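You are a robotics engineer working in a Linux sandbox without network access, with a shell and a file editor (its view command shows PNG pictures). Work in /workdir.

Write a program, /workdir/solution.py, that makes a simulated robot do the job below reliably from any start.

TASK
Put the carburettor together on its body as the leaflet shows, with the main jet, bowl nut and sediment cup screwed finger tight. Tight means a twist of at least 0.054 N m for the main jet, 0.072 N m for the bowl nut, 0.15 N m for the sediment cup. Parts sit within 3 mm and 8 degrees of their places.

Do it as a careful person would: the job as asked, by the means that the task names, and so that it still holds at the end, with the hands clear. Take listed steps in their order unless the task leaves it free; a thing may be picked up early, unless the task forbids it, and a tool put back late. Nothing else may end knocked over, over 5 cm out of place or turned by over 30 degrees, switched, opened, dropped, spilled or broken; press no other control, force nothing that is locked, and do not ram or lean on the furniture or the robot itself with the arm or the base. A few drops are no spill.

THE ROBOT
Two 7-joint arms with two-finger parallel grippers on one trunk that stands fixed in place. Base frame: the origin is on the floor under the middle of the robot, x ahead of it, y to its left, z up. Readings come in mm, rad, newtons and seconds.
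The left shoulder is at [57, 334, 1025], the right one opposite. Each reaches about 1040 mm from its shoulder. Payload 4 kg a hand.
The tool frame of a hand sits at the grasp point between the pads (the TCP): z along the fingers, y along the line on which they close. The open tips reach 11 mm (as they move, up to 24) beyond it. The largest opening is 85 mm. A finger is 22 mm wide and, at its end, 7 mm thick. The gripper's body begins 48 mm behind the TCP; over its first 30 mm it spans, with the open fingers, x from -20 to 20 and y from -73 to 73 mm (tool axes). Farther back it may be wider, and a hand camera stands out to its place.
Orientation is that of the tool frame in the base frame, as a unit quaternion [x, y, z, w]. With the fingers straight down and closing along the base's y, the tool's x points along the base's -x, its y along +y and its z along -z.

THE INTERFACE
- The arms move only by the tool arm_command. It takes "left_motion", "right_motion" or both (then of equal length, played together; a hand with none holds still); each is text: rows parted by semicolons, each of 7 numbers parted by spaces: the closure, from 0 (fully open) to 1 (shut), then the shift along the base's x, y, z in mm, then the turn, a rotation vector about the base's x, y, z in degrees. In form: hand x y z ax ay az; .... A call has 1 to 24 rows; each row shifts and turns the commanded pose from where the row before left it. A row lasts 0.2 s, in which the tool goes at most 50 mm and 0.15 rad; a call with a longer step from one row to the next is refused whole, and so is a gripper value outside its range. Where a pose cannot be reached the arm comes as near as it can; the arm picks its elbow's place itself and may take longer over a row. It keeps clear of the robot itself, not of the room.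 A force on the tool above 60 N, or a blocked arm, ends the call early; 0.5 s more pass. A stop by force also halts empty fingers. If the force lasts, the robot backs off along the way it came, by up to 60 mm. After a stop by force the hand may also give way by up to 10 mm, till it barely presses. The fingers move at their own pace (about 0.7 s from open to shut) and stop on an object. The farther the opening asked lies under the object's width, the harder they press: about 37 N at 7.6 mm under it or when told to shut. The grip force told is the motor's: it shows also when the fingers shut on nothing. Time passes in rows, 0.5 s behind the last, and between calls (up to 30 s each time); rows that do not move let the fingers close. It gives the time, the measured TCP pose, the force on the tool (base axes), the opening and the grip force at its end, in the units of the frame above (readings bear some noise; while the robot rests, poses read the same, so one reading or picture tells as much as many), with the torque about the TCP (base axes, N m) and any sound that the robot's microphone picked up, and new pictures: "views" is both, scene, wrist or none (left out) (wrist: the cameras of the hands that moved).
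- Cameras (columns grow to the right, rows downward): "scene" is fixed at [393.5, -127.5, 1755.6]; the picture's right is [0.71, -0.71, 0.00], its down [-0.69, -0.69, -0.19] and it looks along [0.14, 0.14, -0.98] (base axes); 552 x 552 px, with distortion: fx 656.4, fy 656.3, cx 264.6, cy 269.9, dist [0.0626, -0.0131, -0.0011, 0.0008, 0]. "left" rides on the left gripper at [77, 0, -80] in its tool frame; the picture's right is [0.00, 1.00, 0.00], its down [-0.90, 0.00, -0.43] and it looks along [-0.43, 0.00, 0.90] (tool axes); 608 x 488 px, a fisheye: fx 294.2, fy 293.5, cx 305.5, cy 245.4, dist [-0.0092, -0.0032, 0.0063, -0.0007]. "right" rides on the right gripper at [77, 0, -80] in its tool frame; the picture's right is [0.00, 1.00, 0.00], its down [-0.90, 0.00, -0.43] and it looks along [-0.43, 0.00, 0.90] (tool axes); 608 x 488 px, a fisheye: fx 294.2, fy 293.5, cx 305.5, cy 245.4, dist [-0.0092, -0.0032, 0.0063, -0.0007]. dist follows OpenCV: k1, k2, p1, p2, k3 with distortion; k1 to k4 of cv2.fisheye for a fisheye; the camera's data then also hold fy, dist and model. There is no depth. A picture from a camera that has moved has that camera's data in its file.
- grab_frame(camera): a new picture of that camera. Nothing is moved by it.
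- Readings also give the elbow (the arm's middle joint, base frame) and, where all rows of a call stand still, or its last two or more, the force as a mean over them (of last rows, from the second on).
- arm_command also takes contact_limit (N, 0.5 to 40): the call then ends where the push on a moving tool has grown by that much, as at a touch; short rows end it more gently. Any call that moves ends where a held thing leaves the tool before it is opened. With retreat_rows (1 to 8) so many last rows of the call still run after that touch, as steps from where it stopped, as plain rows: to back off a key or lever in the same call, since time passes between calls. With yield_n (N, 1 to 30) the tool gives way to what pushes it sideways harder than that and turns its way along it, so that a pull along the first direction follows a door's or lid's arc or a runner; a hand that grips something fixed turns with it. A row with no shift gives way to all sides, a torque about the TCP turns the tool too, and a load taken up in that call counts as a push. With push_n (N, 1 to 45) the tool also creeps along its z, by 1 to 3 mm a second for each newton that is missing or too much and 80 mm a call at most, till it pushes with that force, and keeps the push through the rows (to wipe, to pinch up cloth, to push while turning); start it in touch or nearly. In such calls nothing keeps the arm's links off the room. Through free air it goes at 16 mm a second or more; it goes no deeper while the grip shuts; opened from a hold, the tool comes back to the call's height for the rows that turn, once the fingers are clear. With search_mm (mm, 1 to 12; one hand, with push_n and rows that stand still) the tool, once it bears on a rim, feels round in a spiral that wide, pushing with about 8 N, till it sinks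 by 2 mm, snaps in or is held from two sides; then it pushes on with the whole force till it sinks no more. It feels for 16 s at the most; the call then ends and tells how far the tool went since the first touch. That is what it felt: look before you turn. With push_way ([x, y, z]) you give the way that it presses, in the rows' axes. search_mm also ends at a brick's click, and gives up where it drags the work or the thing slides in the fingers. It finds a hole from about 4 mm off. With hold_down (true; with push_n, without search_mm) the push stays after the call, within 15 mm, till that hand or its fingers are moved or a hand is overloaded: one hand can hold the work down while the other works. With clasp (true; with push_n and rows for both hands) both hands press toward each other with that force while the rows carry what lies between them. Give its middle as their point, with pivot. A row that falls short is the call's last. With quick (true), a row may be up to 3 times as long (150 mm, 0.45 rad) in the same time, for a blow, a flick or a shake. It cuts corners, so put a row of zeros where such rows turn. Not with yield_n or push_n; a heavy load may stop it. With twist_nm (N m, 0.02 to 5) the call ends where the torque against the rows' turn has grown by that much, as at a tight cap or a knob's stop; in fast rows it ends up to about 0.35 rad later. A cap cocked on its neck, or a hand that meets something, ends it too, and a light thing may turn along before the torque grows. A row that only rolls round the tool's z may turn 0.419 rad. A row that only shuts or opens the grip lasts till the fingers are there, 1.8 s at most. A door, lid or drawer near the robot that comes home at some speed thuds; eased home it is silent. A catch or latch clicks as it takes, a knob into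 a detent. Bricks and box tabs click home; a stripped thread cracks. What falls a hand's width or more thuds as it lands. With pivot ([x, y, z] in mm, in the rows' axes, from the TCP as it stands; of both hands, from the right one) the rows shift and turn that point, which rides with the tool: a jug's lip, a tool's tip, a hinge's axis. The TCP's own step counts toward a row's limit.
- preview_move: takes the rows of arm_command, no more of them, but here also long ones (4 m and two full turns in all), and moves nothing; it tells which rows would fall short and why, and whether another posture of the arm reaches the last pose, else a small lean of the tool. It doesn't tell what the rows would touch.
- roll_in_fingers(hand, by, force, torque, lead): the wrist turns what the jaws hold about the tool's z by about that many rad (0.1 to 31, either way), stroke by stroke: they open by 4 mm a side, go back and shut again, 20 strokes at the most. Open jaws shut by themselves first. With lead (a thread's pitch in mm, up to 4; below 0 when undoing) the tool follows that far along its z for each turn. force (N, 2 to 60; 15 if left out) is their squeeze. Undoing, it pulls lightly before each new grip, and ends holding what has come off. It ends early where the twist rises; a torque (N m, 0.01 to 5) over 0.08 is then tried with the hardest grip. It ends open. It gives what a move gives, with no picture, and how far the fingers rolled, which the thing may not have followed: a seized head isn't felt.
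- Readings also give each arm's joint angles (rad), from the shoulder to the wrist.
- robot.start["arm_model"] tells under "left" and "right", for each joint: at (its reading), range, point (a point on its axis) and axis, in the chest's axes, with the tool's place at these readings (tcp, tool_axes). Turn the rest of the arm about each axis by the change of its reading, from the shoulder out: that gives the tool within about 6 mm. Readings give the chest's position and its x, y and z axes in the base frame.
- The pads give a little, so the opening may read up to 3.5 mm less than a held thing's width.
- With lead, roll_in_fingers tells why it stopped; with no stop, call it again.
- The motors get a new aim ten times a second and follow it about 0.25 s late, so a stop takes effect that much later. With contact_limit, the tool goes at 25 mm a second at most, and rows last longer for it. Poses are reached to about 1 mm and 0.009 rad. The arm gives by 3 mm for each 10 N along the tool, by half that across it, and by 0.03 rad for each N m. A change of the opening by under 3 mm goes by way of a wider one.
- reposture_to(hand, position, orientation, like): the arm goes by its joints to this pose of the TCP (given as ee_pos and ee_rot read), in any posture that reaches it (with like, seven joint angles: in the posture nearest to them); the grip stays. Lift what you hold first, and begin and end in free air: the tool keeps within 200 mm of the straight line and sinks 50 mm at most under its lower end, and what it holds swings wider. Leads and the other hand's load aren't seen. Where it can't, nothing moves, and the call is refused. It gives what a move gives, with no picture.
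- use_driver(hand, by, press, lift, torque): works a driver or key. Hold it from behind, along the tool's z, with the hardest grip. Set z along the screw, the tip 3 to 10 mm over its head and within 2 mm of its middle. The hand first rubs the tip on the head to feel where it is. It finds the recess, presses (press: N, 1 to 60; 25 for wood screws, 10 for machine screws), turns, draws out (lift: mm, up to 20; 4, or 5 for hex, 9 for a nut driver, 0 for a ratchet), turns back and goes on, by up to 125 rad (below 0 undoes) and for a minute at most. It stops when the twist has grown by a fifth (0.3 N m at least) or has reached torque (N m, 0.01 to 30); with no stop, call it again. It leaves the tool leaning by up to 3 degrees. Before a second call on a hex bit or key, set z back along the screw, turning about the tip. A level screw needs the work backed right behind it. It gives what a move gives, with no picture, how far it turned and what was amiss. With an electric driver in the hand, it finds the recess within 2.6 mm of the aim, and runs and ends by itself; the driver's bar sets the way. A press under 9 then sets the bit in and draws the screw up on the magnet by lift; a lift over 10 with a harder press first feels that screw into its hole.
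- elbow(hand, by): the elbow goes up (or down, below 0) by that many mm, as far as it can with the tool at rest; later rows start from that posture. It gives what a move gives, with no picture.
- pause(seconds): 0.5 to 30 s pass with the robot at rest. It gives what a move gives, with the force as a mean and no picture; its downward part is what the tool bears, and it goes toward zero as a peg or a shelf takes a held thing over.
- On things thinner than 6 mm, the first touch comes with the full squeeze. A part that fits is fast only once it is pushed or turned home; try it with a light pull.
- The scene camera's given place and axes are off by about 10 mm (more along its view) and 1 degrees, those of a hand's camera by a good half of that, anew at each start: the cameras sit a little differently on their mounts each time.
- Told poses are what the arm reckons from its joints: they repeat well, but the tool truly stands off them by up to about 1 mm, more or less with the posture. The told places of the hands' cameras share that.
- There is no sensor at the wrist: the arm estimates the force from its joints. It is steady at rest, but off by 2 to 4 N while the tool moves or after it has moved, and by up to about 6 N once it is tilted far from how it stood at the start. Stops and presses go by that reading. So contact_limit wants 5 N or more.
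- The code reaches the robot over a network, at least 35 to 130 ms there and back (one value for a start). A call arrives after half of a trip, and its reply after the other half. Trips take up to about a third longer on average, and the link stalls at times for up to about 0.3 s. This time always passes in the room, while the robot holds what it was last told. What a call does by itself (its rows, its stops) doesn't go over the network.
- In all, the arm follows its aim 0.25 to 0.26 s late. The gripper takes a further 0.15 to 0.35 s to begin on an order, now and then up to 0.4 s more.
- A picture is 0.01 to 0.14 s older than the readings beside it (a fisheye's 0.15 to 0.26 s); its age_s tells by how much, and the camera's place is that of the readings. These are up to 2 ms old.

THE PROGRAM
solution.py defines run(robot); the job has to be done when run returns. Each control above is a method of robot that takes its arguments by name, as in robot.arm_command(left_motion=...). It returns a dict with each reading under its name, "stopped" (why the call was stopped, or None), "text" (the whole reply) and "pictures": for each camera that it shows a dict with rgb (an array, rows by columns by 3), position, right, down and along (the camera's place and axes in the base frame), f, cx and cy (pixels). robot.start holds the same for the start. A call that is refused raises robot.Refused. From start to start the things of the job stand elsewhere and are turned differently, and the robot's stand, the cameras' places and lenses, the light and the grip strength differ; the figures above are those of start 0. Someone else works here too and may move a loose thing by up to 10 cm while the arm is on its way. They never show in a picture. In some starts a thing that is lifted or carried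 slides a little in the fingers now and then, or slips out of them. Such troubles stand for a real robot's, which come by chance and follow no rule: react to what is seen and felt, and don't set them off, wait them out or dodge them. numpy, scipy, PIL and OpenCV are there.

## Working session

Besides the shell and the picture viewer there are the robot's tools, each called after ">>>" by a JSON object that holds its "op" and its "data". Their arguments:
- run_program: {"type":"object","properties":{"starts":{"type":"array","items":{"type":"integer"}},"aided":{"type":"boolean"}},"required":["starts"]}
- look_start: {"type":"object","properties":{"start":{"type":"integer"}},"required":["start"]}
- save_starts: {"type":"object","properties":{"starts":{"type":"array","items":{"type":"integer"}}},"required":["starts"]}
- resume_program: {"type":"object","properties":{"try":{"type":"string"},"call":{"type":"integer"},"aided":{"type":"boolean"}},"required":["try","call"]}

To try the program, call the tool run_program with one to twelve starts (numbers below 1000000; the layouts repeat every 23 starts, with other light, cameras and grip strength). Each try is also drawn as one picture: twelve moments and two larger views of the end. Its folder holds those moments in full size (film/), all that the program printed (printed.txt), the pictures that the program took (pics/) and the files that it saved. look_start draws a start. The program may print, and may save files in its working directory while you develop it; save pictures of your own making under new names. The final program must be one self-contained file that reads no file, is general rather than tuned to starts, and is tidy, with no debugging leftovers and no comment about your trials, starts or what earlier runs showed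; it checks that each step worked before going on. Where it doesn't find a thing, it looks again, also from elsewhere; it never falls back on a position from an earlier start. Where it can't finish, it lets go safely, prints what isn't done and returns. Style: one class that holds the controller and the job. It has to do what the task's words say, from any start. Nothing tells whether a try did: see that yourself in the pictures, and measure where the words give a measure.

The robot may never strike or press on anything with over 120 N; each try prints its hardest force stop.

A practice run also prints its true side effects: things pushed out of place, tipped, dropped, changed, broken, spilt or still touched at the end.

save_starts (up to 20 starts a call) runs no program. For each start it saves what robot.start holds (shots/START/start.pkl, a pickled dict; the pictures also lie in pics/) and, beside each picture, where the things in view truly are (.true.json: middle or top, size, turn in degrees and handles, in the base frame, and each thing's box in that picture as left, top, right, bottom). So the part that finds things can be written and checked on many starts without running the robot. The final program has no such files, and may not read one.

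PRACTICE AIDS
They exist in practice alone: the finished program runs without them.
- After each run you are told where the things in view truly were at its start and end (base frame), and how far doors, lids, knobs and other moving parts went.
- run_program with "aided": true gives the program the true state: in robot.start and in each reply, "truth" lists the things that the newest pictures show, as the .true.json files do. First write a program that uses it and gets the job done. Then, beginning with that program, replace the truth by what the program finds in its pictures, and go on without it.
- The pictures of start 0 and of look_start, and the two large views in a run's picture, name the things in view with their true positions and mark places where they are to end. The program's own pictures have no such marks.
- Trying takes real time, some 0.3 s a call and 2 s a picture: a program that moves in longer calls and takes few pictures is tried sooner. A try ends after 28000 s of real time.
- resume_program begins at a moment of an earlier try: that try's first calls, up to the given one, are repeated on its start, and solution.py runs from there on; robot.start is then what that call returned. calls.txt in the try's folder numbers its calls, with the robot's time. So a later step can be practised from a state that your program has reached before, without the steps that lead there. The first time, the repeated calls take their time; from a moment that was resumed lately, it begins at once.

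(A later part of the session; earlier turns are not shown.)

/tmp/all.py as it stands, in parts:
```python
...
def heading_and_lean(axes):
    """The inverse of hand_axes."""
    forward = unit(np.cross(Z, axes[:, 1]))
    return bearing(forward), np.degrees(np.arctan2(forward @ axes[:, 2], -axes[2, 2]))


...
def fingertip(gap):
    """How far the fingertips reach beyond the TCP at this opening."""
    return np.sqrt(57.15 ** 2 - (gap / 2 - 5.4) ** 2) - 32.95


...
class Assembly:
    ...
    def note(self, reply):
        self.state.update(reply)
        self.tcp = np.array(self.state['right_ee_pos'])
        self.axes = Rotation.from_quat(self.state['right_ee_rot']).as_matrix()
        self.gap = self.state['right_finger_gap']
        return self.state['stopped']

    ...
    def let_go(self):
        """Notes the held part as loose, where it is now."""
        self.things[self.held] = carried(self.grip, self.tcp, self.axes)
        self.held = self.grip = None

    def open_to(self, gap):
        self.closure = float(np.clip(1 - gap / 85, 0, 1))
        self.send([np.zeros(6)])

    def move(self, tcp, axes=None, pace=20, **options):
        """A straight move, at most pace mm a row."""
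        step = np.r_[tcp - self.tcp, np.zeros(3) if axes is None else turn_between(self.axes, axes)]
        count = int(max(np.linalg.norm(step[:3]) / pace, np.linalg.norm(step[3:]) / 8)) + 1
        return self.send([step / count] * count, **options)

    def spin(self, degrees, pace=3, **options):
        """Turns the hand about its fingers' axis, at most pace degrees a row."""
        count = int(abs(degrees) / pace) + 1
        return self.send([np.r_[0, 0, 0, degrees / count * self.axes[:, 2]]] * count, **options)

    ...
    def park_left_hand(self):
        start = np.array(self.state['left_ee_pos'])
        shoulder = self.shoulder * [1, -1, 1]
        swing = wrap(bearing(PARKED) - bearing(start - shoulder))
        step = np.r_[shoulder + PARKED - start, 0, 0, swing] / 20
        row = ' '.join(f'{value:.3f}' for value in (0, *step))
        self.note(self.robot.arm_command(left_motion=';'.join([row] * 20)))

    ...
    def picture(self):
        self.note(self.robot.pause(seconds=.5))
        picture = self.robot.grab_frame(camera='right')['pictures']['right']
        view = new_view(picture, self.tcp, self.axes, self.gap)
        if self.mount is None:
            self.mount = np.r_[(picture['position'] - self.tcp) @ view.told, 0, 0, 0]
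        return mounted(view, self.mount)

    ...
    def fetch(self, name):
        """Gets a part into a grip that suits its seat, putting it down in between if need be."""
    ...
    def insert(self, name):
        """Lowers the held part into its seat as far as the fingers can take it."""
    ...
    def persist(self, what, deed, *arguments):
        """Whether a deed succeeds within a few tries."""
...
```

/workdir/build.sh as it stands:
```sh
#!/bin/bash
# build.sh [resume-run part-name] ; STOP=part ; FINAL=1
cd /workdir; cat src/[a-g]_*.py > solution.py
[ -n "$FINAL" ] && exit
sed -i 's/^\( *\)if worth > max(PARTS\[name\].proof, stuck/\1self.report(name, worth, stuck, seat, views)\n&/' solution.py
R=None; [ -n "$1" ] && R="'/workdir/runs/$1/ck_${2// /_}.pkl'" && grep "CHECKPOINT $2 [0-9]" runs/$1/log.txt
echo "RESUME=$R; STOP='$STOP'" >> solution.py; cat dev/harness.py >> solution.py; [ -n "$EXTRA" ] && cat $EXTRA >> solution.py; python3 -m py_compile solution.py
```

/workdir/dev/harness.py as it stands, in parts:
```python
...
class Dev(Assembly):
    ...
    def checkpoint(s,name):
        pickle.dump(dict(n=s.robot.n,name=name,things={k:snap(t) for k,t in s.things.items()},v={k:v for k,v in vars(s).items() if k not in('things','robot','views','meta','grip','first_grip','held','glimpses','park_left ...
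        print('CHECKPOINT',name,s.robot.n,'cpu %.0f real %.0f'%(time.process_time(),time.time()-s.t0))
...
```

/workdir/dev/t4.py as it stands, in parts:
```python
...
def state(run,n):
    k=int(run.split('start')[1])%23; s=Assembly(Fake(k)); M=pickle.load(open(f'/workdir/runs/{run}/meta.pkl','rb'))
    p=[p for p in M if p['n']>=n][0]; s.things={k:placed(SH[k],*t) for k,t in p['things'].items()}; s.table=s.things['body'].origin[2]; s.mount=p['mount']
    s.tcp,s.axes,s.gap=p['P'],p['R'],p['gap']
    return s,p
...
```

```bash
cd /workdir; for r in 064_start100 064_start114; do echo == $r; awk '/^> screw/{f=1} /^= touch/{f=0} f' runs/$r/log.txt | sed -E 's/\[[^]]*\] \[ *([-0-9.]+) +[-0-9. ]*\] F \[[^]]*\]/h \1/' | cut -c1-230; done
```

```text
== 064_start100
> screw main jet
   #144 302 roll_ 1  h 180. Tz -0.11 g 19.2 0.2 fingers rolled: 12.566 | strokes: 5
   #145 302 arm_c 1  h 180. Tz -0.01 g 19.2 0.0 
   #146 367 roll_ 1  h -120.2 Tz 0.0 g 19.2 0.0 fingers rolled: 11.956 | strokes: 6 | stopped: the twist at the wrist rose to the torque asked for
   #147 368 arm_c 1  h -120.2 Tz -0.04 g 19.2 0.0 
= roll ('main jet', 3) True
   #148 370 arm_c 6  h -16.4 Tz -0.09 g 19.2 0.1 
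   #149 371 arm_c 1  h -17. Tz -0.01 g 13.3 22.7 
   #150 372 pause 1  h -17. Tz 0.01 g 13.3 22.1 
   #151 373 arm_c 8  h -19.3 Tz -0.03 g 13.5 22.8 stopped in row 3 (right hand): the torque grew by the amount asked; the commanded pose is now the measured one
   #152 375 arm_c 5  h -33.1 Tz -0.05 g 13.5 22.4 
   #153 376 arm_c 5  h -47.3 Tz -0.11 g 13.3 22.6 
   #154 378 arm_c 5  h -61.2 Tz 0.02 g 12.0 22.8 
   #155 380 arm_c 5  h -75. Tz 0.19 g 13.3 22.9 
   #156 381 arm_c 1  h -75.5 Tz -0.18 g 22.9 0.0 
= tighten main jet True
   #157 382 arm_c 4  h -75.6 Tz -0.25 g 22.9 0.1 
   #158 384 arm_c 1  h -75. Tz -0.18 g 0.0 18.5 
   #159 387 arm_c 12  h -0.1 Tz 0.21 g 0.0 18.7 
   #160 388 elbow 1  h -0.3 Tz -0.06 g 0.0 17.9 
   #161 389 arm_c 1  h -0.2 Tz 0.04 g 0.0 17.9 
   #162 391 arm_c 7 cl h -0.3 Tz 0.07 g 0.0 18.8 stopped in row 7 (right hand): the force on the tool changed by as much as was asked; the commanded pose now lies on the row's line, as far along as the tool got
   #163 392 pause 1  h -0.3 Tz 0.08 g 0.0 18.6 
   #164 393 arm_c 2  h -0.2 Tz -0.25 g 0.0 18.5 
> screw bowl nut
   #459 876 roll_ 1  h -179.9 Tz -0.02 g 22.4 0.2 fingers rolled: 12.566 | strokes: 5
   #460 877 arm_c 1  h -179.9 Tz 0.04 g 22.4 0.1 
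   #461 934 roll_ 1  h -179.8 Tz -0.04 g 22.4 0.0 fingers rolled: 12.566 | strokes: 5
   #462 935 arm_c 1  h -179.8 Tz -0.06 g 22.4 0.1 
   #463 993 roll_ 1  h 179.6 Tz 0.02 g 22.4 0.0 fingers rolled: 12.566 | strokes: 5
   #464 994 arm_c 1  h 179.6 Tz -0.01 g 22.4 0.0 
   #465 1009 roll_ 1  h -167.5 Tz -0.09 g 22.4 0.2 fingers rolled: 0.646 | strokes: 2 | stopped: the twist at the wrist rose to the torque asked for
   #466 1010 arm_c 1  h -167.5 Tz -0.06 g 22.4 0.0 
= roll ('bowl nut', 4.5) True
   #467 1013 arm_c 8  h -23.2 Tz 0.06 g 22.4 0.2 
   #468 1014 arm_c 1  h -23.3 Tz 0.01 g 16.1 22.8 
   #469 1015 pause 1  h -23.3 Tz 0.04 g 16.1 23.2 
   #470 1018 arm_c 8  h -46.1 Tz -0.02 g 14.0 22.5 
   #471 1019 arm_c 5  h -60. Tz 0.12 g 14.3 23.0 
   #472 1021 arm_c 5  h -74. Tz 0.1 g 14.3 23.3 
   #473 1022 arm_c 5  h -88.1 Tz 0.25 g 14.3 22.9 
   #474 1024 arm_c 5  h -102.2 Tz 0.18 g 14.3 23.0 
   #475 1025 arm_c 1  h -102.3 Tz -0.02 g 24.4 0.1 
   #476 1028 arm_c 7  h 35.4 Tz -0.12 g 24.4 0.0 
   #477 1029 arm_c 1  h 34.9 Tz -0.04 g 15.6 22.6 
   #478 1030 pause 1  h 34.9 Tz -0.07 g 15.6 23.2 
   #479 1032 arm_c 8  h 20.1 Tz -0.06 g 14.0 23.2 stopped in row 7 (right hand): the torque grew by the amount asked; the commanded pose is now the measured one
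   #480 1034 arm_c 5  h 6.6 Tz 0.19 g 14.3 22.7 
   #481 1035 arm_c 5  h -7.6 Tz 0.08 g 14.8 22.9 
   #482 1037 arm_c 1  h -7.7 Tz 0.05 g 24.7 0.1 
= tighten bowl nut True
   #483 1038 arm_c 4  h -7.6 Tz -0.21 g 24.7 0.0 
   #484 1039 arm_c 1  h -7.6 Tz -0.3 g 0.0 19.3 
   #485 1041 arm_c 5  h -0.2 Tz -0.06 g 0.0 19.3 
   #486 1044 elbow 1  h -0.3 Tz 0.09 g 0.0 18.3 
   #487 1045 arm_c 1  h 0.2 Tz 0.28 g 0.0 18.3 
   #488 1047 arm_c 7 cl h 0.1 Tz 0.02 g 0.0 18.8 stopped in row 7 (right hand): the force on the tool changed by as much as was asked; the commanded pose now lies on the row's line, as far along as the tool got
   #489 1048 pause 1  h 0.1 Tz -0.01 g 0.0 19.0 
   #490 1049 arm_c 2  h 0.1 Tz -0.23 g 0.0 18.6 
> screw sediment cup
   #598 1269 roll_ 1  h 179.4 Tz 0.0 g 38.7 0.1 fingers rolled: 12.566 | strokes: 5
   #599 1269 arm_c 1  h 179.4 Tz -0.04 g 38.7 0.0 
   #600 1335 roll_ 1  h 144.6 Tz -0.09 g 38.7 0.1 fingers rolled: 8.325 | strokes: 7
   #601 1336 arm_c 1  h 144.7 Tz -0.05 g 38.7 0.2 
   #602 1413 roll_ 1  h -8.3 Tz 0.05 g 38.7 0.0 fingers rolled: 5.62 | strokes: 9
   #603 1414 arm_c 1  h -8.3 Tz 0.09 g 38.7 0.0 
= roll ('sediment cup', 3.700000000000003) False
   #604 1415 arm_c 1  h -1.4 Tz -0.01 g 38.7 0.1 
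   #605 1416 arm_c 1  h -1.5 Tz -0.15 g 25.5 22.9 
   #606 1418 pause 1  h -1.5 Tz -0.09 g 25.5 22.4 
   #607 1419 arm_c 8  h -10.3 Tz -0.01 g 25.5 22.9 stopped in row 5 (right hand): the torque grew by the amount asked; the commanded pose is now the measured one
   #608 1421 arm_c 5  h -24.2 Tz 0.02 g 26.0 22.7 
   #609 1422 arm_c 5  h -38.2 Tz 0.15 g 25.5 22.6 
   #610 1424 arm_c 5  h -52.3 Tz 0.09 g 26.0 22.8 
   #611 1426 arm_c 5  h -66.4 Tz 0.04 g 25.2 22.8 
   #612 1427 arm_c 1  h -66.4 Tz 0.08 g 36.9 0.1 
   #613 1429 arm_c 3  h -12.7 Tz -0.01 g 36.9 0.0 
   #614 1430 arm_c 1  h -13.3 Tz 0.1 g 25.5 22.8 
   #615 1431 pause 1  h -13.2 Tz 0.11 g 25.5 22.9 
   #616 1434 arm_c 8  h -36.1 Tz -0.07 g 25.5 22.4 
   #617 1435 arm_c 5  h -49.7 Tz 0.08 g 26.0 22.5 
   #618 1437 arm_c 5  h -64. Tz -0.04 g 25.5 22.8 
   #619 1438 arm_c 5  h -77.7 Tz 0.11 g 25.5 23.0 
   #620 1440 arm_c 5  h -91.9 Tz 0.15 g 25.5 22.8 
   #621 1441 arm_c 1  h -91.9 Tz -0.06 g 36.9 0.1 
   #622 1443 arm_c 5  h 0.7 Tz -0.03 g 36.9 0.0 
   #623 1445 arm_c 1  h 0.6 Tz 0.01 g 26.0 23.4 
   #624 1446 pause 1  h 0.6 Tz 0.05 g 26.0 22.0 
   #625 1448 arm_c 8  h -18.6 Tz -0.09 g 25.5 22.7 stopped in row 8 (right hand): the torque grew by the amount asked; the commanded pose is now the measured one
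   #626 1450 arm_c 5  h -32. Tz 0.0 g 25.5 22.7 
   #627 1451 arm_c 5  h -45.9 Tz 0.17 g 25.5 22.8 
   #628 1453 arm_c 5  h -60.5 Tz 0.05 g 26.0 23.3 
   #629 1455 arm_c 5  h -73.7 Tz 0.12 g 25.5 23.0 
   #630 1456 arm_c 1  h -74.5 Tz -0.11 g 36.9 0.1 
= tighten sediment cup True
   #631 1458 arm_c 4  h -74.5 Tz -0.24 g 36.9 0.0 
   #632 1459 arm_c 1  h -74.5 Tz -0.18 g 0.0 18.7 
   #633 1462 arm_c 12  h 0.3 Tz 0.04 g 0.0 19.1 
   #634 1464 elbow 1  h 0.3 Tz -0.12 g 0.0 18.4 
   #635 1465 arm_c 1  h -0.2 Tz -0.12 g 0.0 19.0 
   #636 1467 arm_c 7 cl h -0.3 Tz 0.17 g 0.0 18.7 stopped in row 7 (right hand): the force on the tool changed by as much as was asked; the commanded pose now lies on the row's line, as far along as the tool got
   #637 1468 pause 1  h -0.2 Tz 0.13 g 0.0 18.5 
   #638 1469 arm_c 2  h -0.3 Tz -0.09 g 0.0 19.0 
== 064_start114
> screw main jet
   #124 252 roll_ 1  h -135.2 Tz 0.08 g 18.9 0.1 fingers rolled: 12.566 | strokes: 5
   #125 253 arm_c 1  h -135.2 Tz 0.02 g 18.9 0.0 
   #126 318 roll_ 1  h -73.6 Tz -0.1 g 19.1 0.0 fingers rolled: 11.903 | strokes: 6 | stopped: the twist at the wrist rose to the torque asked for
   #127 318 arm_c 1  h -73.5 Tz -0.04 g 19.1 0.1 
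= roll ('main jet', 3) True
   #128 321 arm_c 7  h 60.9 Tz -0.06 g 19.1 0.1 
   #129 322 arm_c 1  h 60.9 Tz -0.04 g 13.2 23.6 
   #130 323 pause 1  h 60.9 Tz -0.09 g 13.2 23.7 
   #131 325 arm_c 8  h 49.1 Tz 0.01 g 12.0 23.2 stopped in row 6 (right hand): the torque grew by the amount asked; the commanded pose is now the measured one
   #132 326 arm_c 5  h 35.5 Tz 0.17 g 12.8 24.2 
   #133 328 arm_c 1  h 35.5 Tz 0.02 g 23.5 0.0 
= tighten main jet True
   #134 330 arm_c 4  h 35.5 Tz -0.09 g 23.1 0.0 
   #135 331 arm_c 1  h 35.5 Tz -0.08 g 0.0 16.9 
   #136 332 arm_c 5  h 44.6 Tz 0.15 g 0.0 16.9 
   #137 333 arm_c 1  h 45. Tz 0.01 g 0.0 17.0 
   #138 335 arm_c 7 cl h 45. Tz -0.05 g 0.0 17.4 stopped in row 7 (right hand): the force on the tool changed by as much as was asked; the commanded pose now lies on the row's line, as far along as the tool got
   #139 336 pause 1  h 45.2 Tz -0.02 g 0.0 17.4 
   #140 337 arm_c 2  h 45. Tz -0.14 g 0.0 17.3 
> screw bowl nut
   #471 873 roll_ 1  h -135.2 Tz 0.09 g 22.5 0.0 fingers rolled: 12.566 | strokes: 5
   #472 874 arm_c 1  h -135.2 Tz 0.12 g 22.5 0.1 
   #473 931 roll_ 1  h -135.4 Tz 0.01 g 22.5 0.0 fingers rolled: 12.566 | strokes: 5
   #474 932 arm_c 1  h -135.3 Tz 0.06 g 22.5 0.1 
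   #475 990 roll_ 1  h -135.4 Tz -0.04 g 22.5 0.1 fingers rolled: 12.566 | strokes: 5
   #476 991 arm_c 1  h -135.4 Tz -0.07 g 22.5 0.0 
   #477 1016 roll_ 1  h 53.7 Tz -0.05 g 22.5 0.1 fingers rolled: 0.838 | strokes: 2 | stopped: the twist at the wrist rose to the torque asked for
   #478 1017 arm_c 1  h 53.7 Tz 0.04 g 22.5 0.1 
= roll ('bowl nut', 4.5) True
   #479 1018 arm_c 1  h 68.8 Tz 0.11 g 22.5 0.1 
   #480 1019 arm_c 1  h 68.7 Tz 0.09 g 15.5 24.0 
   #481 1020 pause 1  h 68.7 Tz 0.06 g 15.5 24.2 
   #482 1022 arm_c 8  h 45.9 Tz 0.0 g 14.1 23.7 
   #483 1024 arm_c 5  h 31.7 Tz 0.18 g 14.1 23.8 
   #484 1025 arm_c 5  h 17.9 Tz -0.04 g 14.1 23.6 
   #485 1027 arm_c 5  h 4.1 Tz 0.0 g 14.5 24.0 
   #486 1028 arm_c 5  h -10.2 Tz 0.13 g 14.5 23.7 
   #487 1030 arm_c 1  h -10.3 Tz -0.02 g 25.6 0.1 
   #488 1031 arm_c 4  h 67.6 Tz -0.03 g 25.6 0.1 
   #489 1033 arm_c 1  h 67.4 Tz 0.0 g 15.5 23.5 
   #490 1034 pause 1  h 67.4 Tz -0.05 g 15.5 23.4 
   #491 1036 arm_c 8  h 51.1 Tz 0.0 g 14.1 23.0 stopped in row 7 (right hand): the torque grew by the amount asked; the commanded pose is now the measured one
   #492 1037 arm_c 5  h 37.4 Tz -0.01 g 14.5 24.1 
   #493 1039 arm_c 5  h 23.4 Tz 0.01 g 14.5 24.3 
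   #494 1040 arm_c 5  h 9.7 Tz 0.15 g 14.5 24.0 
   #495 1042 arm_c 5  h -4.4 Tz 0.21 g 14.7 23.1 
   #496 1043 arm_c 1  h -5.1 Tz -0.01 g 24.8 0.1 
= tighten bowl nut True
   #497 1044 arm_c 4  h -5.1 Tz -0.19 g 24.8 0.0 
   #498 1046 arm_c 1  h -5.1 Tz -0.16 g 0.0 19.1 
   #499 1048 arm_c 9  h 45. Tz -0.02 g 0.0 19.8 
   #500 1049 arm_c 1  h 45. Tz 0.0 g 0.0 19.4 
   #501 1051 arm_c 7 cl h 45.1 Tz 0.04 g 0.0 19.4 stopped in row 7 (right hand): the force on the tool changed by as much as was asked; the commanded pose now lies on the row's line, as far along as the tool got
   #502 1052 pause 1  h 45.1 Tz 0.12 g 0.0 19.1 
   #503 1053 arm_c 2  h 45.1 Tz -0.03 g 0.0 19.3 
> screw sediment cup
   #638 1280 roll_ 1  h -135.2 Tz 0.02 g 38.9 0.1 fingers rolled: 12.566 | strokes: 5
   #639 1280 arm_c 1  h -135.2 Tz 0.1 g 38.9 0.1 
   #640 1329 roll_ 1  h 29.5 Tz -0.11 g 38.9 0.1 fingers rolled: 6.475 | strokes: 5 | stopped: the twist at the wrist rose to the torque asked for
   #641 1330 arm_c 1  h 29.5 Tz -0.11 g 38.9 0.1 
= roll ('sediment cup', 3.700000000000003) True
   #642 1331 arm_c 2  h 61.8 Tz 0.17 g 38.9 0.1 
   #643 1332 arm_c 1  h 61.5 Tz 0.08 g 25.6 23.3 
   #644 1333 pause 1  h 61.5 Tz 0.04 g 25.6 23.7 
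   #645 1334 arm_c 8  h 60.8 Tz -0.11 g 25.6 24.2 stopped in row 2 (right hand): the torque grew by the amount asked; the commanded pose is now the measured one
   #646 1336 arm_c 5  h 47.5 Tz 0.24 g 26.0 24.1 
   #647 1337 arm_c 5  h 33.4 Tz 0.11 g 25.6 24.1 
   #648 1339 arm_c 5  h 19.6 Tz 0.34 g 26.0 23.7 
   #649 1340 arm_c 5  h 5.4 Tz 0.1 g 26.0 23.6 
   #650 1342 arm_c 1  h 5.4 Tz 0.05 g 36.8 0.0 
   #651 1343 arm_c 3  h 64.8 Tz 0.03 g 36.8 0.2 
   #652 1344 arm_c 1  h 64.8 Tz -0.02 g 25.6 23.3 
   #653 1345 pause 1  h 64.8 Tz -0.03 g 25.6 23.9 
   #654 1347 arm_c 8  h 58.1 Tz 0.0 g 25.6 24.3 stopped in row 4 (right hand): the torque grew by the amount asked; the commanded pose is now the measured one
   #655 1348 arm_c 5  h 44.4 Tz 0.17 g 26.0 23.5 
   #656 1350 arm_c 5  h 30.4 Tz 0.17 g 25.6 24.2 
   #657 1351 arm_c 5  h 16.7 Tz 0.3 g 26.0 24.3 
   #658 1353 arm_c 5  h 2.3 Tz 0.07 g 25.6 23.7 
   #659 1354 arm_c 1  h 2.3 Tz 0.12 g 36.8 0.1 
= tighten sediment cup True
   #660 1355 arm_c 4  h 2.3 Tz -0.12 g 36.8 0.1 
   #661 1357 arm_c 1  h 2.3 Tz -0.1 g 0.0 19.5 
   #662 1359 arm_c 9  h 44.9 Tz 0.06 g 0.0 19.7 
   #663 1360 arm_c 1  h 44.8 Tz -0.03 g 0.0 19.4 
   #664 1362 arm_c 7 cl h 44.8 Tz 0.06 g 0.0 19.3 stopped in row 7 (right hand): the force on the tool changed by as much as was asked; the commanded pose now lies on the row's line, as far along as the tool got
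   #665 1363 pause 1  h 44.8 Tz 0.07 g 0.0 19.4 
   #666 1364 arm_c 2  h 44.8 Tz -0.12 g 0.0 19.5 
```

```bash
cd /workdir; grep -l "^TW" runs/*/log.txt; grep -h "^TW" runs/*/log.txt | cut -c1-120 | head -70; for r in runs/064_* runs/046_*; do echo $r $(awk '/^> screw sediment/{f=1} /^= touch/{f=0} f' $r/log.txt | awk '/ g 2[56]\.[0-9] /{for(i=1;i<=NF;i++){if($i=="Tz")t=$(i+1); if($i=="g")g=$(i+2)}; if($4==5){s+=t;n++;G=g}; if($3=="pause"){b+=t;m++}} END{if(n)printf "grip %s slip Tz %.2f (n %d) base %.2f", G, s/n,n,b/m}') $(awk '/^> screw sediment/{f=1} /^= touch/{f=0} f' $r/log.txt | grep -o "fingers rolled: [0-9.]*\|strokes: [0-9]*\|stopped: the twist\|too hard\|stopped in row [0-9]" | sed 's/fingers rolled: //; s/strokes: /s/; s/stopped: the twist/TW/; s/stopped in row /r/' | tr '\n' ' '); done
```

```text
runs/030_start13/log.txt
runs/030_start4/log.txt
TW main jet gap 23.1 k 1 stopped True deg 12.5 -104.0
TW main jet gap 23.1 k 1 stopped True deg 2.2 -104.0
TW main jet gap 23.1 k 1.3 stopped False deg 29.9 -104.0
TW main jet gap 23.1 k 1.3 stopped True deg 12.5 -104.0
TW main jet gap 12.1 k 1.3 stopped True deg 1.5 -104.0
TW main jet gap 12.3 k 1.6 stopped True deg 3.2 -104.0
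TW main jet gap 12.1 k 2 stopped True deg 0.7 -104.0
TW main jet gap 12.3 k 2.5 stopped True deg 2.4 -104.0
TW main jet gap 12.1 k 1.3 stopped True deg 1.4 -104.0
TW main jet gap 22.9 k 1 stopped False deg 29.7 -149.0
TW main jet gap 22.9 k 1 stopped False deg 30.2 -149.0
TW main jet gap 22.9 k 1.3 stopped False deg 30.0 -149.0
TW main jet gap 22.9 k 1.3 stopped False deg 30.3 -149.0
TW main jet gap 11.8 k 1.3 stopped True deg 2.5 -150.0
TW main jet gap 11.8 k 1.6 stopped True deg 2.3 -150.0
TW main jet gap 11.8 k 2 stopped True deg 3.7 -151.0
TW main jet gap 11.8 k 2.5 stopped True deg 4.3 -151.0
TW main jet gap 11.8 k 1.3 stopped True deg 3.0 -151.0
runs/064_start100 grip 23.0 slip Tz 0.08 (n 12) base 0.02 12.566 s5 8.325 s7 5.62 s9 r5 r8 r7
runs/064_start102 grip 26.2 slip Tz 0.06 (n 8) base -0.02 12.566 s5 6.283 s5 TW r2 r2 r7
runs/064_start104 grip 36.0 slip Tz 0.32 (n 8) base 0.36 12.566 s5 6.109 s4 TW r2 r2 r7
runs/064_start106 grip 37.5 slip Tz 0.30 (n 6) base -0.02 12.566 s5 6.283 s5 TW r2 r3 r7
runs/064_start109 grip 24.3 slip Tz 0.09 (n 8) base 0.11 12.566 s5 5.777 s4 TW r8 r2 r7
runs/064_start110 grip 37.3 slip Tz 0.22 (n 8) base -0.15 12.566 s5 6.039 s4 TW r3 r3 r7
runs/064_start111 grip 40.5 slip Tz 0.31 (n 1) base -0.11 12.566 s5 5.969 s4 TW r7 r7
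runs/064_start113 grip 40.6 slip Tz 0.12 (n 4) base -0.05 12.566 s5 6.213 s4 TW r3 r7
runs/064_start114 grip 23.7 slip Tz 0.19 (n 8) base 0.01 12.566 s5 6.475 s5 TW r2 r4 r7
runs/064_start93 grip 23.7 slip Tz 0.00 (n 7) base -0.07 12.566 s5 5.794 s5 TW r6 r8
runs/064_start97 grip 35.9 slip Tz 0.13 (n 3) base -0.24 12.566 s5 6.51 s5 TW r5 r7
runs/064_start99 grip 26.2 slip Tz 0.14 (n 8) base -0.04 12.566 s5 5.934 s4 TW r3 r4 r7
runs/046_start69
runs/046_start71
runs/046_start72 grip 39.3 slip Tz 0.27 (n 5) base -0.05 12.566 s5 6.283 s5 TW r2 r3 r7
runs/046_start73 grip 24.5 slip Tz 0.25 (n 8) base 0.03 12.566 s5 6.388 s4 TW r2 r2 r7
runs/046_start75 grip 24.4 slip Tz 0.30 (n 8) base 0.03 12.566 s5 6.144 s4 TW r3 r6 r7
runs/046_start78 grip 35.0 slip Tz 0.22 (n 5) base 0.11 12.566 s5 6.039 s4 TW r2 r2 r7
runs/046_start80 grip 39.8 slip Tz 0.34 (n 1) base -0.02 12.566 s5 6.388 s4 TW r2 r6
runs/046_start82 grip 34.0 slip Tz 0.19 (n 8) base 0.12 12.566 s5 6.51 s5 TW r2 r2 r7
runs/046_start84 grip 33.1 slip Tz 0.45 (n 8) base 0.23 12.566 s5 5.794 s4 TW r2 r2 r7
runs/046_start85 grip 32.5 slip Tz 0.21 (n 3) base 0.23 12.566 s5 6.213 s4 TW r2 r7
runs/046_start89 grip 42.9 slip Tz 0.23 (n 8) base 0.06 12.566 s5 5.934 s4 TW r2 r2 r7
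```

```bash
cd /workdir; cat > dev/x6.py <<'E'

MAXM=99
def yaw(s,tag):
    s.picture(); T=s.T['sediment cup']; print('RESULT',tag,'yaw',T['yaw'],'z',T['centre'][2],'gap',s.gap,'F',s.state['right_finger_force'],'Tz',s.state['right_ft_torque'][2],'head %.1f'%heading_and_lean(s.axes)[0],'n',s.robot.n)
def back(s): s.spin(np.degrees(s.state['right_joint angles'][6])-60,pace=20)
def xrun(s):
    s.park_left_hand(); s.persist('survey',s.survey)
    for n in 'fuel strainer','cup seal': s.persist(n,s.assemble,n)
    name='sediment cup'; s.checkpoint(name); s.fetch(name); s.insert(name); s.let_go(); yaw(s,'start')
    tips=s.tcp+fingertip(25.8)*s.axes[:,2]
    s.note(s.robot.roll_in_fingers(hand='right',by=16.5,force=15,torque=.05,lead=1.25)); s.closure=1-s.gap/85
    s.move(tips-3.7*Z-fingertip(25.8)*s.axes[:,2]); yaw(s,'rolled')
    for ask,deg in (24.8,110),(24.8,110),(23.8,60),(22.8,60),(21.3,60),(0,60),(0,60):
        back(s); s.open_to(ask); s.spin(deg); yaw(s,'round %s'%ask); s.open_to(36)
    back(s); s.note(s.robot.roll_in_fingers(hand='right',by=2,force=15,torque=.255,lead=1.25)); s.closure=1-s.gap/85; yaw(s,'roll .255')
    s.move(tips+(16.5-3.7)*Z-fingertip(15.4)*s.axes[:,2])
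    for stroke in range(2):
        back(s); s.open_to(0); yaw(s,'hex shut')
        for i in range(5): s.spin(14); yaw(s,'hex')
        s.open_to(27); yaw(s,'hex open')
    s.move(s.tcp+60*Z)
Dev.run=xrun
E
EXTRA=dev/x6.py ./build.sh
```

```text
(no output)
```

>>> {"op": "run_program", "data": {"starts": [100,93,111], "aided": true}}

```text
start 100: the program ran to its end; ended at 485 s after 263 calls; force stops 0; side effects: none; picture: runs/065_start100/film.png
truly, at the start (base frame, mm): emulsion tube middle [408.0, -367.0, 750.0], turned 164.0 degrees; float needle middle [283.0, -715.0, 750.0], turned -64.0 degrees; float middle [435.0, -437.0, 748.0], turned -93.0 degrees; hinge pin middle [293.0, -577.0, 755.0], turned -70.0 degrees; bowl seal middle [344.0, -812.0, 759.0], turned -98.0 degrees; float bowl middle [511.0, -880.0, 755.0], turned -126.0 degrees; fibre washer middle [356.0, -355.0, 761.0], turned -90.0 degrees; fuel strainer middle [474.0, -512.0, 751.0], turned -28.0 degrees; cup seal middle [356.0, -435.0, 761.0], turned -90.0 degrees; main jet middle [362.0, -531.0, 760.0], turned 67.0 degrees; bowl nut middle [230.0, -463.0, 745.0], turned 161.0 degrees; sediment cup middle [248.0, -629.0, 756.0], turned -10.0 degrees; door lever middle [616.0, 112.0, 1021.0], turned to -0.0 degrees (shut 0.0, open 40.0); carburettor leaflet middle [594.0, -570.0, 873.0], turned -90.0 degrees; jet board middle [330.0, -375.0, 750.0], turned -90.0 degrees; notched rest middle [292.0, -578.0, 747.0], turned -70.0 degrees
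truly, at the end (base frame, mm): emulsion tube middle [408.0, -367.0, 750.0], turned 164.0 degrees; float needle middle [283.0, -715.0, 750.0], turned -64.0 degrees; float middle [435.0, -437.0, 748.0], turned -93.0 degrees; hinge pin middle [293.0, -577.0, 755.0], turned -70.0 degrees; bowl seal middle [344.0, -812.0, 759.0], turned -98.0 degrees; float bowl middle [511.0, -880.0, 755.0], turned -126.0 degrees; fibre washer middle [356.0, -355.0, 761.0], turned -90.0 degrees; fuel strainer middle [406.0, -623.0, 811.0], turned 120.0 degrees; cup seal middle [405.0, -623.0, 801.0], turned -73.0 degrees; main jet middle [362.0, -531.0, 760.0], turned 67.0 degrees; bowl nut middle [230.0, -463.0, 745.0], turned 161.0 degrees; sediment cup middle [405.0, -623.0, 819.0], turned 36.0 degrees; notched rest middle [292.0, -578.0, 747.0], turned -70.0 degrees; carburettor leaflet middle [594.0, -570.0, 873.0], turned -90.0 degrees; seal board middle [344.0, -812.0, 749.0], turned -98.0 degrees; jet board middle [330.0, -375.0, 750.0], turned -90.0 degrees
truly, parts that move: door lever turns from 0 (shut) to 40 (open) degrees: -0 at the start, -0 to -0 on the way, -0 at the end; door turns from 0 (shut) to 100 (open) degrees: 0 at the start, 0 to 0 on the way, 0 at the end

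start 93: the program ran to its end; ended at 536 s after 287 calls; force stops 0; side effects: none; picture: runs/065_start93/film.png
truly, at the start (base frame, mm): emulsion tube middle [601.0, -49.0, 750.0], turned 122.0 degrees; float needle middle [568.0, -97.0, 750.0], turned 54.0 degrees; float middle [678.0, 240.0, 748.0], turned -143.0 degrees; hinge pin middle [667.0, -152.0, 755.0], turned -68.0 degrees; bowl seal middle [728.0, -239.0, 759.0], turned -36.0 degrees; float bowl middle [929.0, -261.0, 755.0], turned 102.0 degrees; fibre washer middle [545.0, 90.0, 761.0], turned -41.0 degrees; fuel strainer middle [663.0, 7.0, 751.0], turned 42.0 degrees; cup seal middle [605.0, 38.0, 761.0], turned -41.0 degrees; main jet middle [447.0, -14.0, 754.0], turned 110.0 degrees; bowl nut middle [502.0, -79.0, 745.0], turned 21.0 degrees; sediment cup middle [851.0, -319.0, 756.0], turned -124.0 degrees; notched rest middle [666.0, -152.0, 747.0], turned -68.0 degrees; seal board middle [728.0, -239.0, 749.0], turned -36.0 degrees; jet board middle [543.0, 58.0, 750.0], turned -41.0 degrees; door lever middle [392.0, 550.0, 1021.0], turned to -0.0 degrees (shut 0.0, open 40.0)
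truly, at the end (base frame, mm): emulsion tube middle [601.0, -49.0, 750.0], turned 122.0 degrees; float needle middle [568.0, -97.0, 750.0], turned 54.0 degrees; float middle [678.0, 240.0, 748.0], turned -143.0 degrees; hinge pin middle [667.0, -152.0, 755.0], turned -68.0 degrees; bowl seal middle [728.0, -239.0, 759.0], turned -36.0 degrees; float bowl middle [929.0, -261.0, 755.0], turned 102.0 degrees; fibre washer middle [545.0, 90.0, 761.0], turned -41.0 degrees; fuel strainer middle [763.0, -119.0, 811.0], turned 57.0 degrees; cup seal middle [762.0, -119.0, 801.0], turned -33.0 degrees; main jet middle [447.0, -14.0, 754.0], turned 110.0 degrees; bowl nut middle [502.0, -79.0, 745.0], turned 21.0 degrees; sediment cup middle [762.0, -119.0, 819.0], turned -177.0 degrees; notched rest middle [666.0, -152.0, 747.0], turned -68.0 degrees; carburettor leaflet middle [914.0, -7.0, 873.0], turned -47.0 degrees; seal board middle [728.0, -239.0, 749.0], turned -36.0 degrees; door lever middle [392.0, 550.0, 1021.0], turned to -0.0 degrees (shut 0.0, open 40.0)
truly, parts that move: door lever turns from 0 (shut) to 40 (open) degrees: -0 at the start, -0 to -0 on the way, -0 at the end; door turns from 0 (shut) to 100 (open) degrees: 0 at the start, 0 to 0 on the way, 0 at the end

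start 111: the program ran to its end; ended at 411 s after 261 calls; force stops 0; side effects: none; picture: runs/065_start111/film.png
truly, at the start (base frame, mm): emulsion tube middle [484.0, 152.0, 750.0], turned -166.0 degrees; float needle middle [573.0, -4.0, 750.0], turned 30.0 degrees; float middle [363.0, -197.0, 748.0], turned -80.0 degrees; hinge pin middle [351.0, -114.0, 755.0], turned -68.0 degrees; bowl seal middle [393.0, -374.0, 759.0], turned -86.0 degrees; float bowl middle [510.0, -352.0, 755.0], turned 19.0 degrees; fibre washer middle [461.0, 64.0, 761.0], turned -91.0 degrees; fuel strainer middle [546.0, -62.0, 751.0], turned 108.0 degrees; cup seal middle [460.0, -16.0, 761.0], turned -91.0 degrees; main jet middle [385.0, 210.0, 754.0], turned 121.0 degrees; bowl nut middle [426.0, -122.0, 745.0], turned 95.0 degrees; sediment cup middle [418.0, -483.0, 756.0], turned -14.0 degrees; notched rest middle [351.0, -114.0, 747.0], turned -68.0 degrees; carburettor leaflet middle [695.0, -171.0, 873.0], turned -91.0 degrees; jet board middle [434.0, 44.0, 750.0], turned -91.0 degrees; seal board middle [393.0, -374.0, 749.0], turned -86.0 degrees
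truly, at the end (base frame, mm): emulsion tube middle [484.0, 152.0, 750.0], turned -166.0 degrees; float needle middle [573.0, -4.0, 750.0], turned 30.0 degrees; float middle [363.0, -197.0, 748.0], turned -80.0 degrees; hinge pin middle [351.0, -114.0, 755.0], turned -68.0 degrees; bowl seal middle [393.0, -374.0, 759.0], turned -86.0 degrees; float bowl middle [510.0, -352.0, 755.0], turned 19.0 degrees; fibre washer middle [461.0, 64.0, 761.0], turned -91.0 degrees; fuel strainer middle [505.0, -223.0, 811.0], turned 68.0 degrees; cup seal middle [505.0, -223.0, 801.0], turned -107.0 degrees; main jet middle [385.0, 210.0, 754.0], turned 121.0 degrees; bowl nut middle [426.0, -122.0, 745.0], turned 95.0 degrees; sediment cup middle [505.0, -223.0, 820.0], turned 12.0 degrees; carburettor leaflet middle [695.0, -171.0, 873.0], turned -91.0 degrees; seal board middle [393.0, -374.0, 749.0], turned -86.0 degrees; notched rest middle [351.0, -114.0, 747.0], turned -68.0 degrees; jet board middle [434.0, 44.0, 750.0], turned -91.0 degrees
truly, parts that move: door lever turns from 0 (shut) to 40 (open) degrees: -0 at the start, -0 to -0 on the way, -0 at the end
```

```bash
cd /workdir; for r in runs/065_*; do echo == $r; grep -E "^RESULT|roll_|heard|Error" $r/log.txt | sed -E 's/\[[^]]*\]//g' | cut -c1-150; done
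```

```text
== runs/065_start100
RESULT start yaw 49.0 z 823.0 gap 25.5 F 22.6 Tz 0.17 head -0.3 n 165
   #166 342 roll_ 1    F  Tz -0.07 g 39.5 0.1 fingers rolled: 16.493 | strokes: 6
RESULT rolled yaw -179.0 z 819.0 gap 39.5 F 0.1 Tz 0.09 head 134.6 n 169
RESULT round 24.8 yaw 137.0 z 819.0 gap 26.0 F 2.2 Tz -0.12 head -131.3 n 175
RESULT round 24.8 yaw 125.0 z 819.0 gap 25.2 F 1.1 Tz 0.01 head -70.2 n 182
RESULT round 23.8 yaw 66.0 z 819.0 gap 26.0 F 6.3 Tz 0.02 head 10.6 n 188
RESULT round 22.8 yaw 50.0 z 819.0 gap 26.0 F 9.2 Tz 0.03 head 17.1 n 194
RESULT round 21.3 yaw 44.0 z 819.0 gap 26.0 F 13.2 Tz 0.06 head 18.4 n 200
RESULT round 0 yaw 39.0 z 819.0 gap 25.5 F 22.6 Tz 0.06 head 18.6 n 206
RESULT round 0 yaw 38.0 z 819.0 gap 25.5 F 22.4 Tz 0.25 head 19.2 n 212
   #215 439 roll_ 1    F  Tz 0.01 g 39.5 0.1 fingers rolled: 2.007 | strokes: 2
RESULT roll .255 yaw 38.0 z 819.0 gap 39.5 F 0.0 Tz 0.02 head -35.2 n 217
RESULT hex shut yaw 38.0 z 819.0 gap 17.7 F 23.0 Tz 0.14 head 45.5 n 222
RESULT hex yaw 37.0 z 819.0 gap 17.9 F 22.7 Tz 0.13 head 31.8 n 225
RESULT hex yaw 38.0 z 819.0 gap 16.9 F 22.9 Tz -0.02 head 17.5 n 228
RESULT hex yaw 37.0 z 819.0 gap 16.1 F 22.8 Tz -0.07 head 4.1 n 231
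RESULT hex yaw 37.0 z 819.0 gap 17.7 F 23.0 Tz 0.02 head -10.2 n 234
RESULT hex yaw 37.0 z 819.0 gap 17.9 F 22.9 Tz 0.06 head -24.5 n 237
RESULT hex open yaw 37.0 z 819.0 gap 26.8 F 0.0 Tz 0.16 head -24.5 n 240
RESULT hex shut yaw 37.0 z 819.0 gap 17.2 F 22.7 Tz 0.06 head 52.2 n 244
RESULT hex yaw 36.0 z 819.0 gap 17.9 F 22.5 Tz 0.16 head 38.2 n 247
RESULT hex yaw 36.0 z 819.0 gap 17.7 F 22.8 Tz 0.12 head 24.1 n 250
RESULT hex yaw 36.0 z 819.0 gap 16.1 F 23.0 Tz -0.15 head 9.9 n 253
RESULT hex yaw 36.0 z 819.0 gap 16.9 F 23.2 Tz 0.08 head -3.5 n 256
RESULT hex yaw 36.0 z 819.0 gap 17.9 F 22.9 Tz 0.09 head -17.8 n 259
RESULT hex open yaw 36.0 z 819.0 gap 26.8 F 0.2 Tz -0.02 head -17.8 n 262
== runs/065_start111
RESULT start yaw 11.0 z 823.0 gap 25.7 F 40.8 Tz -0.01 head 0.3 n 163
   #164 274 roll_ 1    F  Tz 0.07 g 38.3 0.0 fingers rolled: 0.314 | strokes: 2 | stopped: the twist at the wrist rose to the torque asked for
RESULT rolled yaw -6.0 z 823.0 gap 38.3 F 0.1 Tz 0.12 head -17.2 n 167
RESULT round 24.8 yaw -114.0 z 822.0 gap 25.1 F 2.6 Tz 0.01 head -40.0 n 173
RESULT round 24.8 yaw -172.0 z 822.0 gap 25.7 F 2.4 Tz 0.05 head -10.7 n 180
RESULT round 23.8 yaw 132.0 z 822.0 gap 25.1 F 6.5 Tz 0.01 head 56.5 n 186
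RESULT round 22.8 yaw 73.0 z 822.0 gap 25.7 F 11.1 Tz 0.09 head 64.5 n 192
RESULT round 21.3 yaw 14.0 z 821.0 gap 25.7 F 19.7 Tz -0.08 head 66.2 n 198
RESULT round 0 yaw -46.0 z 821.0 gap 25.7 F 40.3 Tz 0.07 head 67.3 n 204
RESULT round 0 yaw -105.0 z 821.0 gap 25.7 F 40.8 Tz 0.0 head 67.7 n 210
   #213 366 roll_ 1    F  Tz -0.02 g 38.9 0.0 fingers rolled: 2.007 | strokes: 2
RESULT roll .255 yaw 140.0 z 821.0 gap 38.9 F 0.0 Tz -0.01 head 13.9 n 215
RESULT hex shut yaw 133.0 z 821.0 gap 15.5 F 40.5 Tz -0.09 head 102.8 n 220
RESULT hex yaw 120.0 z 821.0 gap 15.5 F 40.7 Tz 0.12 head 89.2 n 223
RESULT hex yaw 106.0 z 821.0 gap 15.5 F 41.2 Tz 0.11 head 75.3 n 226
RESULT hex yaw 91.0 z 820.0 gap 15.5 F 40.9 Tz -0.04 head 61.0 n 229
RESULT hex yaw 77.0 z 820.0 gap 15.5 F 40.7 Tz 0.06 head 47.1 n 232
RESULT hex yaw 63.0 z 820.0 gap 15.5 F 40.3 Tz 0.13 head 33.1 n 235
RESULT hex open yaw 63.0 z 820.0 gap 27.1 F 0.0 Tz 0.09 head 33.1 n 238
RESULT hex shut yaw 63.0 z 820.0 gap 17.5 F 40.8 Tz -0.02 head 112.7 n 242
RESULT hex yaw 50.0 z 820.0 gap 17.5 F 40.8 Tz 0.02 head 98.8 n 245
RESULT hex yaw 54.0 z 820.0 gap 15.5 F 40.9 Tz 0.0 head 84.7 n 248
RESULT hex yaw 40.0 z 820.0 gap 15.5 F 40.7 Tz -0.06 head 70.8 n 251
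RESULT hex yaw 26.0 z 820.0 gap 15.5 F 40.5 Tz 0.07 head 56.6 n 254
RESULT hex yaw 12.0 z 820.0 gap 15.5 F 41.0 Tz 0.04 head 42.6 n 257
RESULT hex open yaw 12.0 z 820.0 gap 27.1 F 0.0 Tz 0.0 head 42.6 n 260
== runs/065_start93
RESULT start yaw -163.0 z 823.0 gap 25.9 F 23.8 Tz -0.08 head 45.1 n 189
   #190 381 roll_ 1    F  Tz -0.19 g 39.6 0.1 fingers rolled: 15.882 | strokes: 6
RESULT rolled yaw -6.0 z 819.0 gap 39.6 F 0.0 Tz -0.14 head -144.9 n 193
RESULT round 24.8 yaw -58.0 z 819.0 gap 25.9 F 3.0 Tz -0.24 head -36.8 n 199
RESULT round 24.8 yaw -101.0 z 819.0 gap 25.6 F 1.4 Tz -0.15 head 4.3 n 206
RESULT round 23.8 yaw -156.0 z 819.0 gap 25.9 F 6.3 Tz -0.04 head 22.6 n 212
RESULT round 22.8 yaw -165.0 z 819.0 gap 25.6 F 10.0 Tz -0.1 head 23.1 n 218
RESULT round 21.3 yaw -168.0 z 819.0 gap 25.6 F 13.2 Tz -0.11 head 23.6 n 224
RESULT round 0 yaw -172.0 z 819.0 gap 25.6 F 24.0 Tz -0.21 head 24.2 n 230
RESULT round 0 yaw -173.0 z 819.0 gap 25.6 F 23.5 Tz -0.01 head 23.7 n 236
   #239 490 roll_ 1    F  Tz -0.06 g 38.9 0.0 fingers rolled: 1.1 | strokes: 4 | stopped: the twist at the wrist rose to the torque asked for
RESULT roll .255 yaw -175.0 z 819.0 gap 38.9 F 0.2 Tz -0.06 head 17.7 n 241
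RESULT hex shut yaw -175.0 z 819.0 gap 17.2 F 23.5 Tz -0.02 head 83.5 n 246
RESULT hex yaw -175.0 z 819.0 gap 18.0 F 23.8 Tz 0.01 head 69.5 n 249
RESULT hex yaw -175.0 z 819.0 gap 17.6 F 23.8 Tz -0.06 head 55.7 n 252
RESULT hex yaw -175.0 z 819.0 gap 16.3 F 23.6 Tz -0.12 head 41.3 n 255
RESULT hex yaw -175.0 z 819.0 gap 16.3 F 23.6 Tz 0.07 head 27.8 n 258
RESULT hex yaw -176.0 z 819.0 gap 17.6 F 23.6 Tz -0.17 head 13.7 n 261
RESULT hex open yaw -176.0 z 819.0 gap 27.6 F 0.0 Tz -0.26 head 13.7 n 264
RESULT hex shut yaw -176.0 z 819.0 gap 17.2 F 23.9 Tz 0.03 head 82.9 n 268
RESULT hex yaw -176.0 z 819.0 gap 18.0 F 23.7 Tz 0.09 head 68.9 n 271
RESULT hex yaw -176.0 z 819.0 gap 17.6 F 23.7 Tz -0.2 head 54.9 n 274
RESULT hex yaw -176.0 z 819.0 gap 16.3 F 23.4 Tz -0.21 head 41.0 n 277
RESULT hex yaw -176.0 z 819.0 gap 16.3 F 23.5 Tz 0.01 head 27.1 n 280
RESULT hex yaw -177.0 z 819.0 gap 17.6 F 23.6 Tz 0.0 head 13.3 n 283
RESULT hex open yaw -177.0 z 819.0 gap 27.6 F 0.0 Tz -0.06 head 12.8 n 286
```

```bash
cd /workdir; FINAL=1 ./build.sh; python3 -m py_compile solution.py && wc -l solution.py; grep -n -E "open\(|pickle|truth|RESULT|report|start [0-9]|trial|TODO|debug" solution.py; grep -n "print(" solution.py; grep -n "^class\|^import\|^from" solution.py; python3 - <<'E'
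import ast,re
s=open('/workdir/solution.py').read(); t=ast.parse(s)
names=[n.name for n in ast.walk(t) if isinstance(n,(ast.FunctionDef,ast.ClassDef))]+[x.id for n in t.body if isinstance(n,ast.Assign) for g in n.targets for x in ast.walk(g) if isinstance(x,ast.Name)]
print('used once:',[n for n in names if len(re.findall(r'\b'+n+r'\b',s))<2])
E
cp solution.py old/final_1.py; md5sum solution.py
```

```text
1646 solution.py
1614:                print(f'While making room: {mishap}')
1628:                print(f'{what}: {mishap}')
1631:                print(f'{what}: {loss}')
1642:        print('Not put in: ' + ', '.join(left) if left else 'The carburettor is together.')
7:from itertools import product
8:from types import SimpleNamespace as Record
10:import cv2
11:import numpy as np
12:from scipy.spatial import KDTree
13:from scipy.spatial.distance import cdist
14:from scipy.spatial.transform import Rotation
690:class Mishap(Exception):
694:class Lost(Exception):
698:class Assembly:
used once: ['__init__']
28a9aa5760146d49d892016d4577dc2c  solution.py
```

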